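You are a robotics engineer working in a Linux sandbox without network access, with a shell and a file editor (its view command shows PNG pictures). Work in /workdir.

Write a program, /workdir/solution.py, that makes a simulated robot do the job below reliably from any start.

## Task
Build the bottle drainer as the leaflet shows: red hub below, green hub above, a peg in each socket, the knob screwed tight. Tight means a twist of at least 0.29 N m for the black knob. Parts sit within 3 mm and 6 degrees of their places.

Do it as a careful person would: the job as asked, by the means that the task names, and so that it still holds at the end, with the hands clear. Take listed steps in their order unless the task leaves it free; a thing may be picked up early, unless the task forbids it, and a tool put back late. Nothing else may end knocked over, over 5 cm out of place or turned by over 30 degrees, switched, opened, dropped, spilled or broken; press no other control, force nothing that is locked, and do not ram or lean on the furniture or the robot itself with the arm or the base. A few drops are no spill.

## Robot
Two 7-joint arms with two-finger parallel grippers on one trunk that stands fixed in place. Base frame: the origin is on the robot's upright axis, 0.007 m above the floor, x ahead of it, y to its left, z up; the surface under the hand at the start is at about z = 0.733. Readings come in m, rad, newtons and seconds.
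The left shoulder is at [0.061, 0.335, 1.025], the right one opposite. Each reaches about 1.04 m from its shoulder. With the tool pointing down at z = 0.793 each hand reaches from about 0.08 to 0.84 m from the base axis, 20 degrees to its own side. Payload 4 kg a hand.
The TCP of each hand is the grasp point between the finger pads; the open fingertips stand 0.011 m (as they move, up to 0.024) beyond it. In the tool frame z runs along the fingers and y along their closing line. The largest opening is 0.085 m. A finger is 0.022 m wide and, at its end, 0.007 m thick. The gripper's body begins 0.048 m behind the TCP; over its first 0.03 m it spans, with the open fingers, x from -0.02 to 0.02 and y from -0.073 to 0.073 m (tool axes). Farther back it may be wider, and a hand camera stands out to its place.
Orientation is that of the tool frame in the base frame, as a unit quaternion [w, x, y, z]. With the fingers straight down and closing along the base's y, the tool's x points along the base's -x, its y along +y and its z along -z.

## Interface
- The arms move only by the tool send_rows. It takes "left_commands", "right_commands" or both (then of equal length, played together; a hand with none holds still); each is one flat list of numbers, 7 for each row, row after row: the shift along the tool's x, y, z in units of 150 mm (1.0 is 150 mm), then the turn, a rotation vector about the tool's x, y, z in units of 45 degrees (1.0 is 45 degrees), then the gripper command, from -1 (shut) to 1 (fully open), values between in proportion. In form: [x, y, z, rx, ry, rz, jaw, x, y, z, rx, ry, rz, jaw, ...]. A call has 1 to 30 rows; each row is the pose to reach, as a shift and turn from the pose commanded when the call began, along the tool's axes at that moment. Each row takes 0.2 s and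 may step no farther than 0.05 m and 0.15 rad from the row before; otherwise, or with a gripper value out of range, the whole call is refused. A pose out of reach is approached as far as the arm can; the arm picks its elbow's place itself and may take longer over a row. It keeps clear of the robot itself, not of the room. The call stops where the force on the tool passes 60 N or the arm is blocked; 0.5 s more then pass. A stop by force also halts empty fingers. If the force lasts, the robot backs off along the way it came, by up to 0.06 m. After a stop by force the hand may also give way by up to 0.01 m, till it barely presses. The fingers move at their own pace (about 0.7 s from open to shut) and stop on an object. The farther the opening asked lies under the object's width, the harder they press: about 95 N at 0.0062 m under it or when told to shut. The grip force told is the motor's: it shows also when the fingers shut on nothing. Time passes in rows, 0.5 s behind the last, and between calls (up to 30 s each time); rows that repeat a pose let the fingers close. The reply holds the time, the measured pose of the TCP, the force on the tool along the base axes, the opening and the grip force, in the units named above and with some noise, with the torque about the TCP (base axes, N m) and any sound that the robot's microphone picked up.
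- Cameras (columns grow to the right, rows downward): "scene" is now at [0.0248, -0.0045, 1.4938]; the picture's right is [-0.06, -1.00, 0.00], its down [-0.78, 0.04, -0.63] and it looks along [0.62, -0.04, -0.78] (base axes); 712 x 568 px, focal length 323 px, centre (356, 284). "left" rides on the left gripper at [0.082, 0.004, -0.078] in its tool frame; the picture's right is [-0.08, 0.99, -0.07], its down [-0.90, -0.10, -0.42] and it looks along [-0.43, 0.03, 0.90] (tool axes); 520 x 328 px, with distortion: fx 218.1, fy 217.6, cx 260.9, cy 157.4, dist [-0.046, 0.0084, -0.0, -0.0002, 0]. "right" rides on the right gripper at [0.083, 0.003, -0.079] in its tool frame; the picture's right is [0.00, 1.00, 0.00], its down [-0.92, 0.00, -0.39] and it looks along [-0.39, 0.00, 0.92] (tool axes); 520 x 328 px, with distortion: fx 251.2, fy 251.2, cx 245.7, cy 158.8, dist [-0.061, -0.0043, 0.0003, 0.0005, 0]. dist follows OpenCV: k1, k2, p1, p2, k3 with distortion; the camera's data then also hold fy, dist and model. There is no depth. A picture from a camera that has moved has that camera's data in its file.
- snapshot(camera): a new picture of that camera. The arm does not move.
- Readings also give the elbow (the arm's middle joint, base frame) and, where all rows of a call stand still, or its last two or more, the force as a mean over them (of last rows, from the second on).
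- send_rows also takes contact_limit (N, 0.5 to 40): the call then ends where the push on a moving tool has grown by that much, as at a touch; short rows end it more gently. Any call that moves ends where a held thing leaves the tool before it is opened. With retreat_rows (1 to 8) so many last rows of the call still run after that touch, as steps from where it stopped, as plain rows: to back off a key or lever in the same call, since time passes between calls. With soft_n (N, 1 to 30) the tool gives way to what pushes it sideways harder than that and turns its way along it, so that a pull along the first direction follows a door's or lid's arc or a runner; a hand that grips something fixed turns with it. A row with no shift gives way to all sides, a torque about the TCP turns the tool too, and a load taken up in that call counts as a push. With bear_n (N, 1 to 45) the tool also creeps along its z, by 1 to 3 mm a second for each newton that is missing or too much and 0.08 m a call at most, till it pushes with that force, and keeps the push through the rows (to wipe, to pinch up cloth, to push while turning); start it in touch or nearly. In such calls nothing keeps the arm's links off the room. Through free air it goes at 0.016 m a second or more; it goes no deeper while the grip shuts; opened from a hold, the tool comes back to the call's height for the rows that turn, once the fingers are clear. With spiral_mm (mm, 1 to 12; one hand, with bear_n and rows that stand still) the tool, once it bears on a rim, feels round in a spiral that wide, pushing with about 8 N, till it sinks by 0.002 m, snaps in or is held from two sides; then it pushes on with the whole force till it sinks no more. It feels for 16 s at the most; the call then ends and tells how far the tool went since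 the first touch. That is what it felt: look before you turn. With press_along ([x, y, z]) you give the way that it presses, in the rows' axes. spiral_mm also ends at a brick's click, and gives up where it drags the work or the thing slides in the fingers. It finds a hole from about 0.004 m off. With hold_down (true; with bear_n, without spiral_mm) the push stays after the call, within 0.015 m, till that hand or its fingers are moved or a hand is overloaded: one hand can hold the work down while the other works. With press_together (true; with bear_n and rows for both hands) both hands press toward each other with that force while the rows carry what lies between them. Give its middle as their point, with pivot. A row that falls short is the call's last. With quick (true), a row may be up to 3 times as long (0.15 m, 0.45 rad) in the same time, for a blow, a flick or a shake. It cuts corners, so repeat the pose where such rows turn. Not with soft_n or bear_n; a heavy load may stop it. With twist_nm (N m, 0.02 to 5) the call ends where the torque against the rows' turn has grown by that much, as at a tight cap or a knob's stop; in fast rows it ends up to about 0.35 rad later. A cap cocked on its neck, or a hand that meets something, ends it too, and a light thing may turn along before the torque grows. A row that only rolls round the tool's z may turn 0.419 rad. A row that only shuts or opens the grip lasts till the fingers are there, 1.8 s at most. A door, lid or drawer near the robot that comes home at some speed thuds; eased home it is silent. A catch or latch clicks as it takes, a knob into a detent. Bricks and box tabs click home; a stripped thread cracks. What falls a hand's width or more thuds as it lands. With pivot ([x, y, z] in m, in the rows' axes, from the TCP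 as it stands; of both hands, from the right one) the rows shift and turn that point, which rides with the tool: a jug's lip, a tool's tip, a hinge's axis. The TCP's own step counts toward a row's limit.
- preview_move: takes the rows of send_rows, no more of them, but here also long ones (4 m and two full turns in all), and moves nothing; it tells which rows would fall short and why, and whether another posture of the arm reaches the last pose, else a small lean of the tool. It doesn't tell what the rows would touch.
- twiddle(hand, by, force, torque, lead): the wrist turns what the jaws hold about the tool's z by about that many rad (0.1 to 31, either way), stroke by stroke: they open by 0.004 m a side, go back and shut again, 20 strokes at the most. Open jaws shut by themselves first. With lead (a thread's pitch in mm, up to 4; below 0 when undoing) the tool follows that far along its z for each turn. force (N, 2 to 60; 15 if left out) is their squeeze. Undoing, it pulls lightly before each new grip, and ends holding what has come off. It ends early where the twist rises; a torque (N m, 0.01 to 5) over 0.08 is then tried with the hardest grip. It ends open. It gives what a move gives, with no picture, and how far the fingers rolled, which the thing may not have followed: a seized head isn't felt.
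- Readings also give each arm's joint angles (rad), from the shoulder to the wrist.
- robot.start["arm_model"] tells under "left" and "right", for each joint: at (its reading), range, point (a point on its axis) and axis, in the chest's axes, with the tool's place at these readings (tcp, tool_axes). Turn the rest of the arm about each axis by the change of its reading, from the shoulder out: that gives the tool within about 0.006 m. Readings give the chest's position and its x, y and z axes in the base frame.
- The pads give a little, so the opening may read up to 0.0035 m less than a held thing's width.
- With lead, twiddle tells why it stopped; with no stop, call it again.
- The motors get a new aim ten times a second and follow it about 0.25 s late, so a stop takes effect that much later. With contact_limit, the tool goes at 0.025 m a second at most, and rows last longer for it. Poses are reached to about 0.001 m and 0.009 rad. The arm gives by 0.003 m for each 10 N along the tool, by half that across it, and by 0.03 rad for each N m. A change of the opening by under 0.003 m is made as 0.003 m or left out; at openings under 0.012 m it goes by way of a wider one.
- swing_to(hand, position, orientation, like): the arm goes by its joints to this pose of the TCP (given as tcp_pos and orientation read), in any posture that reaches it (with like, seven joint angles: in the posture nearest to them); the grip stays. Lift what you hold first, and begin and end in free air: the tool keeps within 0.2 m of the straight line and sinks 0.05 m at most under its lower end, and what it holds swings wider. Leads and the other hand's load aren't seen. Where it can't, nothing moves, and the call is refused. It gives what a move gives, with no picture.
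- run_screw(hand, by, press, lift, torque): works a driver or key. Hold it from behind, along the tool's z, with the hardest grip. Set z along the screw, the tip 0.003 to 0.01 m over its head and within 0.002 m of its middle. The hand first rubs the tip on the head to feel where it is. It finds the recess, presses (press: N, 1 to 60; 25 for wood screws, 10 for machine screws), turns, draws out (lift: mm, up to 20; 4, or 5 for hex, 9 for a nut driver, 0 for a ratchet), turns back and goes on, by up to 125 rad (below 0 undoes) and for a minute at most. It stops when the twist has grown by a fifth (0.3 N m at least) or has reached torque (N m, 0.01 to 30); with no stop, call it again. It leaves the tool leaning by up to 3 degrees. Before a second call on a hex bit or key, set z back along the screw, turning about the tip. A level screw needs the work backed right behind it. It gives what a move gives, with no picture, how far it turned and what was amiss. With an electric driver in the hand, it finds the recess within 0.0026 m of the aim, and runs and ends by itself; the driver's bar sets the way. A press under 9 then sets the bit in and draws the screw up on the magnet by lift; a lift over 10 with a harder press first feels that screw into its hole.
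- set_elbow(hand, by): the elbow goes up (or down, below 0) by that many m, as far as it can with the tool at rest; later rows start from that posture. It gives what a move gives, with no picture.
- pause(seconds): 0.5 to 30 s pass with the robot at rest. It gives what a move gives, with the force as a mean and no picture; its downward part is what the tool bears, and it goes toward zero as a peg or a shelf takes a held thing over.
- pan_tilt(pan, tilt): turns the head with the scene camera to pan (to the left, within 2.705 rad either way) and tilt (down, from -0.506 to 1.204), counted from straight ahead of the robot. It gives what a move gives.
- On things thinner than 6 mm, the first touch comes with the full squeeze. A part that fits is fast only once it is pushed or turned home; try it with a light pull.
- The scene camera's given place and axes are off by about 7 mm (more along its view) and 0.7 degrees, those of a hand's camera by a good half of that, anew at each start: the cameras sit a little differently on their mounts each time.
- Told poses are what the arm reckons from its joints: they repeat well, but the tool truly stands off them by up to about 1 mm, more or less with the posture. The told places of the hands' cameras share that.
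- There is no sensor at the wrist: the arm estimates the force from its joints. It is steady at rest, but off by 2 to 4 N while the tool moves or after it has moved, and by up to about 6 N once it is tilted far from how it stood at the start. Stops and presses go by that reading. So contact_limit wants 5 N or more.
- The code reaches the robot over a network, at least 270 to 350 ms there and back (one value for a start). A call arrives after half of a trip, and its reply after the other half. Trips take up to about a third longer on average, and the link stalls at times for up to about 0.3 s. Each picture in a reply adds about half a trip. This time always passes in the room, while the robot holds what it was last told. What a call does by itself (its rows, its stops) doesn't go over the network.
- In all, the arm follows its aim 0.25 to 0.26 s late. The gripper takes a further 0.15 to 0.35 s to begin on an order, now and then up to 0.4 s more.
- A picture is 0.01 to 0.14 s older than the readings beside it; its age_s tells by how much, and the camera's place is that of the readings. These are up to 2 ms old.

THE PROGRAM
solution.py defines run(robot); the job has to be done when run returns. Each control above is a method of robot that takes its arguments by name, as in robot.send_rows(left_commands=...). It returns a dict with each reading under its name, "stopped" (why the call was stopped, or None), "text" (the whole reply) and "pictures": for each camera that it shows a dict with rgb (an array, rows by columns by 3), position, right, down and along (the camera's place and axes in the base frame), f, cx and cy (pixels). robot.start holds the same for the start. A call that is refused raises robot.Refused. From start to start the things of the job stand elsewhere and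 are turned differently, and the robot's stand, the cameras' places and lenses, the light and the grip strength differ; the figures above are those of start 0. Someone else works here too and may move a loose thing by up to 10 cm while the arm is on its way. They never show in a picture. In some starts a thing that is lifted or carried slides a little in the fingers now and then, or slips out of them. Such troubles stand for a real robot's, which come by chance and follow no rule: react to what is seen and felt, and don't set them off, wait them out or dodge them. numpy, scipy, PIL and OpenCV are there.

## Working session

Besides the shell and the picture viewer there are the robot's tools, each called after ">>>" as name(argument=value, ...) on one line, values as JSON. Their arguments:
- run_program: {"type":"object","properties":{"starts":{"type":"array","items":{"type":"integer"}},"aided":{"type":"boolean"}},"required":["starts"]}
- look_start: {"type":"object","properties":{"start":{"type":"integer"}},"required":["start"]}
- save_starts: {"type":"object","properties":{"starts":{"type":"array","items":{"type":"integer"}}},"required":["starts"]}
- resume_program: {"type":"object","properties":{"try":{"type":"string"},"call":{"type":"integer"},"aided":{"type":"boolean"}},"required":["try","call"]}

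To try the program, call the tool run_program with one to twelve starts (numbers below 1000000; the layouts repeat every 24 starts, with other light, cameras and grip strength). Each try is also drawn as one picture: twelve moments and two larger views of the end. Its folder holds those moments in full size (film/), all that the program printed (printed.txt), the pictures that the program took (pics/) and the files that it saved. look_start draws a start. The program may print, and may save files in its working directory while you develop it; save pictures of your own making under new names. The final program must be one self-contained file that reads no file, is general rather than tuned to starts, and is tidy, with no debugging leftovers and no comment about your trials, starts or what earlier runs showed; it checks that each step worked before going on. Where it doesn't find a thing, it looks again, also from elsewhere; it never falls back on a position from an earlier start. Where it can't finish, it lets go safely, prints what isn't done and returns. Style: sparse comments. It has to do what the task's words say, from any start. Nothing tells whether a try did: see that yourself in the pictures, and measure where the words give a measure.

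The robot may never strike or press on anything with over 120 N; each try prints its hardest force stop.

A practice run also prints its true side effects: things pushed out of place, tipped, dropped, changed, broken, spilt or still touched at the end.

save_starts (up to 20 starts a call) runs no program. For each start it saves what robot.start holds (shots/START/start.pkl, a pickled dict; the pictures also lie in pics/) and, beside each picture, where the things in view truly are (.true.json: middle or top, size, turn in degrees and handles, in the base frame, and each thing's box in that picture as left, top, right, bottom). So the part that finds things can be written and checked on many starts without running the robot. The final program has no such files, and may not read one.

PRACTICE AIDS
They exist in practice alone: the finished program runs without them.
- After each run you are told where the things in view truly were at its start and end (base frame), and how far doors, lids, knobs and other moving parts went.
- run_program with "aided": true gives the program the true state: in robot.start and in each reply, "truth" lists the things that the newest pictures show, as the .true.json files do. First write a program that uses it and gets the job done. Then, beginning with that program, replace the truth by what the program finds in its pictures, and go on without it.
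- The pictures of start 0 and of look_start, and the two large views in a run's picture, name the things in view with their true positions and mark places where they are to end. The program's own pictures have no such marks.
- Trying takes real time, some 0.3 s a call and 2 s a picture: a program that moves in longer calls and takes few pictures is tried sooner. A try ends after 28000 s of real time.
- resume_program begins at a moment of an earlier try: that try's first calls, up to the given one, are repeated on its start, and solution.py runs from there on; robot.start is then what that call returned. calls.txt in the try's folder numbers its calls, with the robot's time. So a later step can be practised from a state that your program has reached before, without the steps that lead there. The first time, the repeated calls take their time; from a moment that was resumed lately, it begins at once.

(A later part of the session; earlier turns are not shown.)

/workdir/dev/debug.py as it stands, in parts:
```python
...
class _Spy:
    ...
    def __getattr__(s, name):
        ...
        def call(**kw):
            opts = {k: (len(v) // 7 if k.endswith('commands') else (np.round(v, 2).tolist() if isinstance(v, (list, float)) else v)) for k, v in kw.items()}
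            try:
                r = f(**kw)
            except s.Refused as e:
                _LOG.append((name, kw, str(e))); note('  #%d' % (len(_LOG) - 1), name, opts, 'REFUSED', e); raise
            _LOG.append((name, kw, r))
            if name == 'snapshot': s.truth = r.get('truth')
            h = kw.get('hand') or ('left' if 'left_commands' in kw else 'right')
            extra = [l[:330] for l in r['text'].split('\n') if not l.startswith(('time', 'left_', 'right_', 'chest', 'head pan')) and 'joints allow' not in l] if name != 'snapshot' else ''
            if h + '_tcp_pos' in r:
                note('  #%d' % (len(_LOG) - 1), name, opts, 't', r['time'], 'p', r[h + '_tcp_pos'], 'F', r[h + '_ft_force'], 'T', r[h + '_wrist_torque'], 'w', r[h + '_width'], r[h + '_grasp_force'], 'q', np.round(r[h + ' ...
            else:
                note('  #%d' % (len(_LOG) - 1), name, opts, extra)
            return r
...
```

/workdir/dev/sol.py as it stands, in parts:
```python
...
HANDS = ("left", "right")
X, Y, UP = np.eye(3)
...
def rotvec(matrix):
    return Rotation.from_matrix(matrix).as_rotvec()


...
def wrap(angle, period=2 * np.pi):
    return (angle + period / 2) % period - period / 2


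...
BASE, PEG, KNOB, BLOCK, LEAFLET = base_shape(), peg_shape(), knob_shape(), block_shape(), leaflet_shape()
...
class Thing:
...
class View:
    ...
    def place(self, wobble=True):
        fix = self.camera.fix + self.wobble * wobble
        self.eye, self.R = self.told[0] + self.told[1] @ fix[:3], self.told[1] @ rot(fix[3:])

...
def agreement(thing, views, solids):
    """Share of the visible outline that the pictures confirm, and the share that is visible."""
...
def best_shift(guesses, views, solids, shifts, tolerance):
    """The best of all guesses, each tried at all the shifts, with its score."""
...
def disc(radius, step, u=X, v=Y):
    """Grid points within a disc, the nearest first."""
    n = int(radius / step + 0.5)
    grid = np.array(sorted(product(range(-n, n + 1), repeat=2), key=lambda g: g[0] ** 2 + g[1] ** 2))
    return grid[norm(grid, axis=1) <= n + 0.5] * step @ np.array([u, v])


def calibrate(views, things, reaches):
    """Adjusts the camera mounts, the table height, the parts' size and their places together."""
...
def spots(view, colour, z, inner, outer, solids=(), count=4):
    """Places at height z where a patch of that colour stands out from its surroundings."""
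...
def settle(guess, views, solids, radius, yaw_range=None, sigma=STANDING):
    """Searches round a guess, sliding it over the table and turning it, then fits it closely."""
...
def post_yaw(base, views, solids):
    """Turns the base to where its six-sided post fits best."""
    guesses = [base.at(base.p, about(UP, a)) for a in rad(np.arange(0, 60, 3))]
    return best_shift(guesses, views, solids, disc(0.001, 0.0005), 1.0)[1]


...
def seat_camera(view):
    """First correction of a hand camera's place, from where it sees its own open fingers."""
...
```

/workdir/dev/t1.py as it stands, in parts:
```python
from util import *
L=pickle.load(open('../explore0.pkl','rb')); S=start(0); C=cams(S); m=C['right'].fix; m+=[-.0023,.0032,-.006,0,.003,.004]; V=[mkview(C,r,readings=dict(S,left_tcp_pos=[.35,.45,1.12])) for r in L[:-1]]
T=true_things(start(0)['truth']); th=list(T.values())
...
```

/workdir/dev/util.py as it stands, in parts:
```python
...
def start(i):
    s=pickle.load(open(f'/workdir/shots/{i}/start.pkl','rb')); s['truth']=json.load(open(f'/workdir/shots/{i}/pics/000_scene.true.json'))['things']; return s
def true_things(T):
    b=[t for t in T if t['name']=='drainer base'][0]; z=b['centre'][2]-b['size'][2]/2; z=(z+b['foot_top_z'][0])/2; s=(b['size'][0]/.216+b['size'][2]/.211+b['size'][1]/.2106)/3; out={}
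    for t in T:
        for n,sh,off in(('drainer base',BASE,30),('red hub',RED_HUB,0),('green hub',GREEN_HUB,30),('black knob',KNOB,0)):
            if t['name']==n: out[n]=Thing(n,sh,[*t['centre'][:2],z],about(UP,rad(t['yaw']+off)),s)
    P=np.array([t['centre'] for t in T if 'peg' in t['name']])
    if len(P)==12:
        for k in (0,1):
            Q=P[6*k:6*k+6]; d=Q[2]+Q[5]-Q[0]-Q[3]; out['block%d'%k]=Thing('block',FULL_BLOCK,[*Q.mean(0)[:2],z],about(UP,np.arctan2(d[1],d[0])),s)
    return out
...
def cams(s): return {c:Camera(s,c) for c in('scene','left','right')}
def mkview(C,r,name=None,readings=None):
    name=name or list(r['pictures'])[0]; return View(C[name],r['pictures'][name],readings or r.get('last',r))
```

View /workdir/view/a.png

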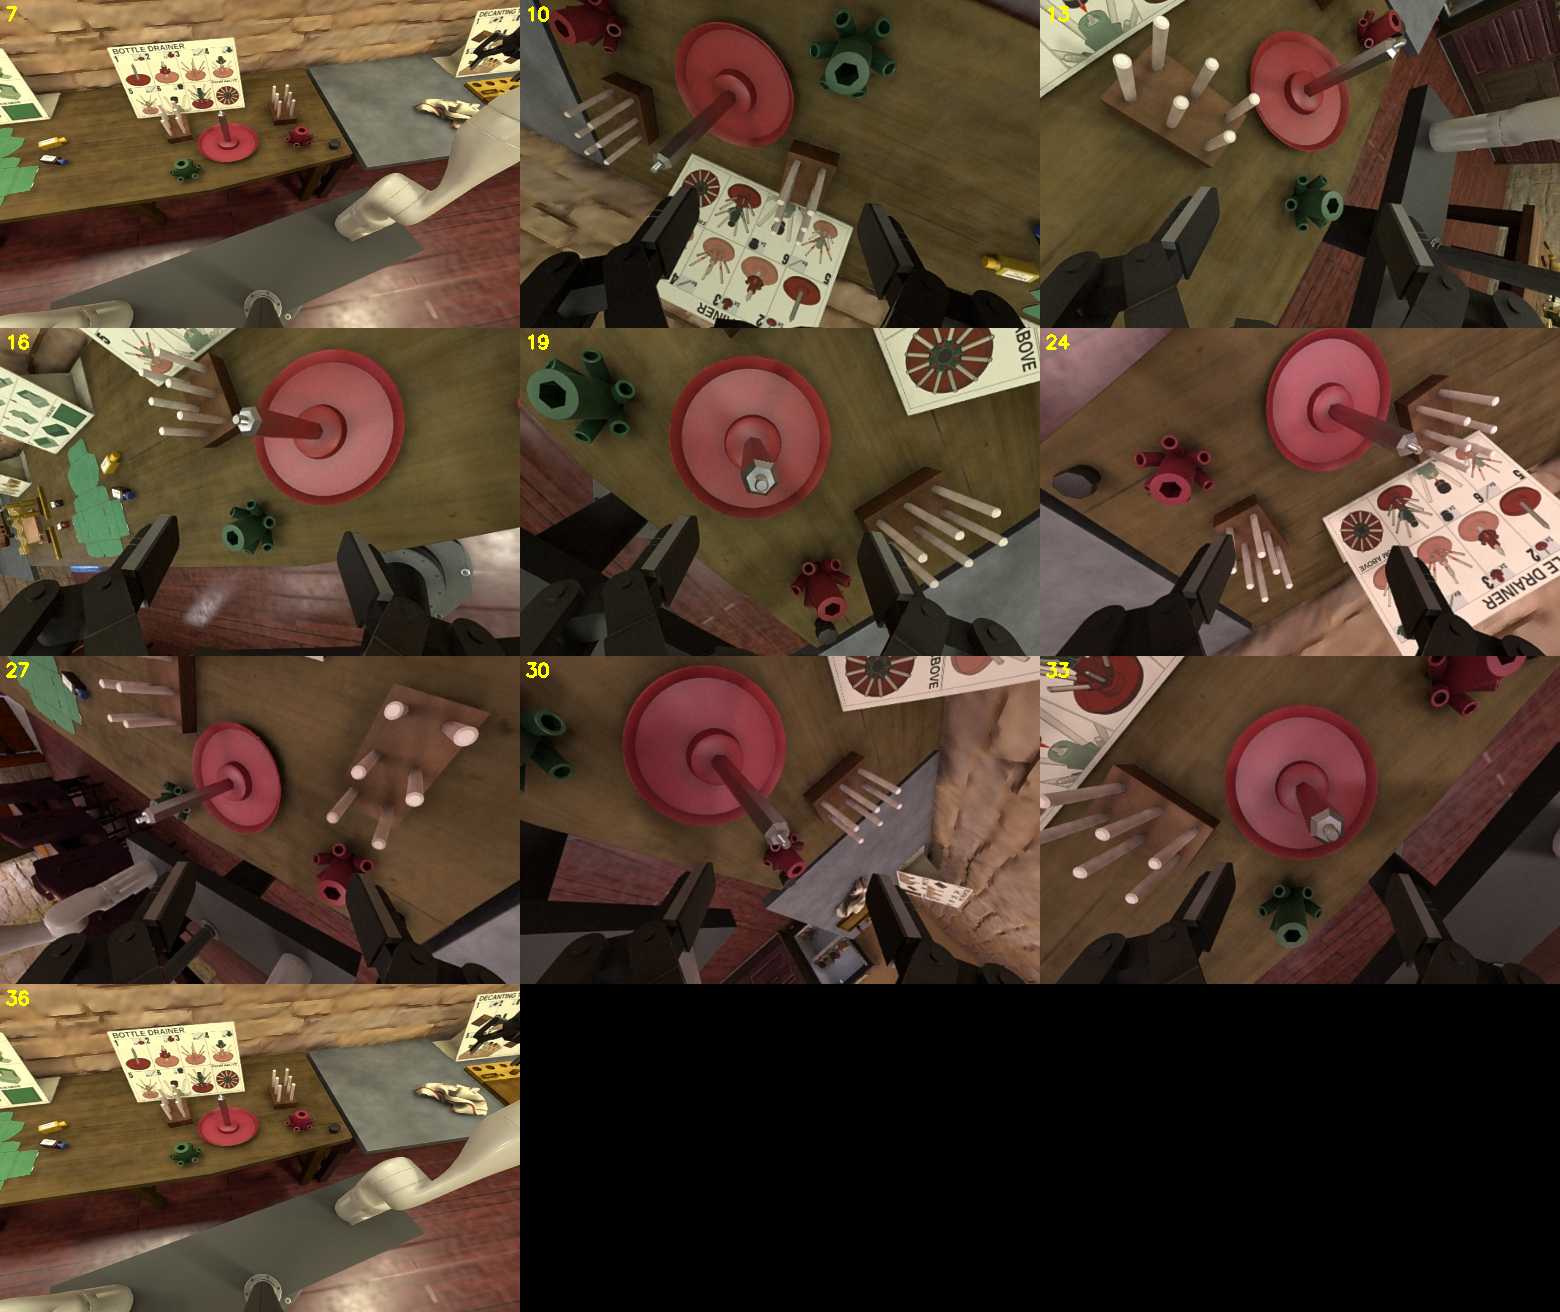

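```bash
cd /workdir/dev; cat >> util.py <<'E'
def load(run):
    return pickle.load(open(f'/workdir/runs/{run}/log.pkl','rb'))
def log_views(L,C):
    out={}; last=L[0][2]
    for i,(n,kw,r) in enumerate(L):
        if n=='snapshot': out[i]=View(C[kw['camera']],r['pictures'][kw['camera']],last); out[i].truth=r.get('truth')
        elif isinstance(r,dict) and 'left_tcp_pos' in r: last=r
    return out
E
cat > t9.py <<'E'
from util import *
for i in range(24):
    S=start(i); q=[np.array(S[h+'_joint angles']) for h in HANDS]
    if min(q[0][1],q[1][1],q[0][5],q[1][5])<0.05 or max(abs(q[0][4]),abs(q[1][4]))>1.5: print(i,np.round(q,1).tolist(),S['left_tcp_pos'],S['right_tcp_pos'])
for run in sys.argv[1:]:
    L=load(run); S=L[0][2]; C=cams(S); V=log_views(L,C); vs=list(V.values()); scene=vs[0]; hv=vs[1:-1]; T=true_things(scene.truth); t0=time.time()
    print(run,[seat_camera(mkview(C,S,h)) for h in HANDS]); [v.place() for v in vs]
    def rep(tag,t,n,views=hv): print('  ',tag,np.round(1e3*(t.p-T[n].p),1),'yaw %.1f'%np.degrees(wrap(rotvec(t.R@T[n].R.T)[2],t.shape.period)),'s %.3f %.3f'%(t.scale,T[n].scale),np.round([agreement(t,[v],[])[0] for v in views],2),round(time.time()-t0,1))
    p=spots(scene,'red',.76,.09,.135)[0][0]-.02*UP; b0=base=settle(Thing('base',BASE,p,np.eye(3),.97),[scene],[],.02,0); rep('scene',base,'drainer base')
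    guesses=[Thing('base',BASE,base.p+dz*UP,base.R,s) for dz in np.arange(-.018,.019,.006) for s in (.92,.97,1.02)]
    base=best_shift(guesses,hv,[],disc(.04,.004),3)[1]; rep('shift',base,'drainer base')
    calibrate(hv,[base],(6,5,4,3)); rep('cal',base,'drainer base')
    base=post_yaw(base,hv,[]); rep('yaw',base,'drainer base')
    calibrate(hv,[base],(3,2,1.5,1.5)); rep('cal',base,'drainer base')
    print('  ',*[np.round(C[h].fix*1e3,1) for h in HANDS])
E
python t9.py 010_start{1,6,9,14,19,23} | grep -v "shift\|   yaw"
```

```text
17 [[2.3, -0.8, 1.3, 1.5, 0.8, 1.8, 2.3], [0.1, 0.6, -0.6, 1.2, 0.3, 1.4, 2.5]] [0.4577, 0.2935, 1.1018] [0.5302, -0.118, 1.0241]
19 [[2.1, -0.7, 1.3, 1.6, 0.7, 1.7, 2.4], [0.2, 0.4, -0.5, 1.4, 0.2, 1.3, 2.4]] [0.4287, 0.3348, 1.0934] [0.4499, -0.0956, 1.0337]
010_start1 [np.True_, np.True_]
   scene [-4.1  2.1  8. ] yaw 17.1 s 0.970 1.015 [0.51 0.31 0.33 0.33 0.47 0.28 0.49 0.27] 0.5
   cal [-0.1  0.1 -1.4] yaw 0.4 s 1.017 1.015 [0.83 0.84 0.9  0.9  0.79 0.82 0.86 0.85] 1.6
   cal [-0.1  0.1 -1.4] yaw 0.3 s 1.017 1.015 [0.84 0.85 0.9  0.9  0.79 0.82 0.85 0.85] 1.8
   [-2.5 -0.7  5.1 -3.7  4.7 -1.2] [-2.7  1.7 -5.9  1.4 -9.8  1.1]
010_start6 [np.True_, np.True_]
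   scene [16.1 -4.1 -0.2] yaw -3.6 s 0.970 0.982 [0.23 0.26 0.15 0.18 0.12 0.37 0.2  0.23] 0.4
   cal [ 0.5 -0.8 -0.9] yaw 0.9 s 0.985 0.982 [0.81 0.85 0.88 0.93 0.86 0.85 0.89 0.87] 1.4
   cal [ 0.5 -0.8 -0.9] yaw 0.8 s 0.985 0.982 [0.81 0.85 0.88 0.92 0.86 0.84 0.88 0.87] 1.7
   [ 3.9  4.  -0.5 -2.   6.8  5.4] [ 1.7 -4.1  5.  -2.9 -6.2  1.6]
010_start9 [np.True_, np.True_]
   scene [-7.   2.2 -4.8] yaw 6.5 s 0.970 0.968 [0.32 0.25 0.14 0.21 0.21 0.3  0.21 0.24] 0.4
   cal [ 0.5  0.5 -1.3] yaw 0.1 s 0.968 0.968 [0.85 0.84 0.85 0.87 0.87 0.84 0.88 0.89] 1.4
   cal [ 0.5  0.6 -1.3] yaw -0.0 s 0.968 0.968 [0.86 0.85 0.86 0.87 0.88 0.85 0.88 0.89] 1.7
   [ 1.3  2.  -2.9 -1.5 -1.1 -1.2] [-1.4 -1.   5.1  1.1  4.1  1.7]
010_start14 [np.True_, np.True_]
   scene [21.7  0.3 -4.9] yaw -26.5 s 0.970 0.932 [0.25 0.22 0.15 0.17 0.14 0.19 0.15 0.11] 0.4
   cal [ 0.  -0.1 -1. ] yaw -0.2 s 0.933 0.932 [0.85 0.86 0.93 0.89 0.8  0.82 0.87 0.9 ] 1.5
   cal [-0.  -0.1 -0.9] yaw -0.3 s 0.933 0.932 [0.85 0.86 0.93 0.89 0.8  0.82 0.87 0.9 ] 1.8
   [ 1.5 -1.7 -2.5  4.7 -2.3 -0.4] [-0.7  1.7  4.  -3.7  2.3 12.2]
010_start19 [np.True_, np.True_]
   scene [-11.2  -0.9   1. ] yaw 7.8 s 0.970 0.958 [0.37 0.25 0.15 0.18 0.21 0.23 0.22 0.11] 0.4
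   cal [ 0.2  0.3 -1.1] yaw -0.6 s 0.959 0.958 [0.8  0.74 0.75 0.86 0.8  0.8  0.81 0.93] 1.5
   cal [ 0.3  0.2 -1.3] yaw -0.6 s 0.960 0.958 [0.8  0.74 0.74 0.86 0.8  0.8  0.81 0.93] 1.8
   [ 2.5 -0.2  2.1 -6.   2.8  2.3] [ 3.4  4.5 10.9  4.5  1.9 -4. ]
010_start23 [np.True_, np.True_]
   scene [-4.5  2.2  5. ] yaw 13.9 s 0.970 0.946 [0.28 0.23 0.29 0.31 0.32 0.37 0.28 0.24] 0.4
   cal [-0.3  1.  -1.6] yaw 0.0 s 0.947 0.946 [0.79 0.8  0.88 0.86 0.86 0.88 0.84 0.85] 1.5
   cal [-0.3  1.  -1.5] yaw -0.1 s 0.947 0.946 [0.78 0.82 0.88 0.85 0.86 0.88 0.84 0.85] 1.8
   [ 0.6  1.2  0.4 -7.  -2.5 -0.1] [ 1.1 -2.7  8.  -5.9 11.6  3. ]
```

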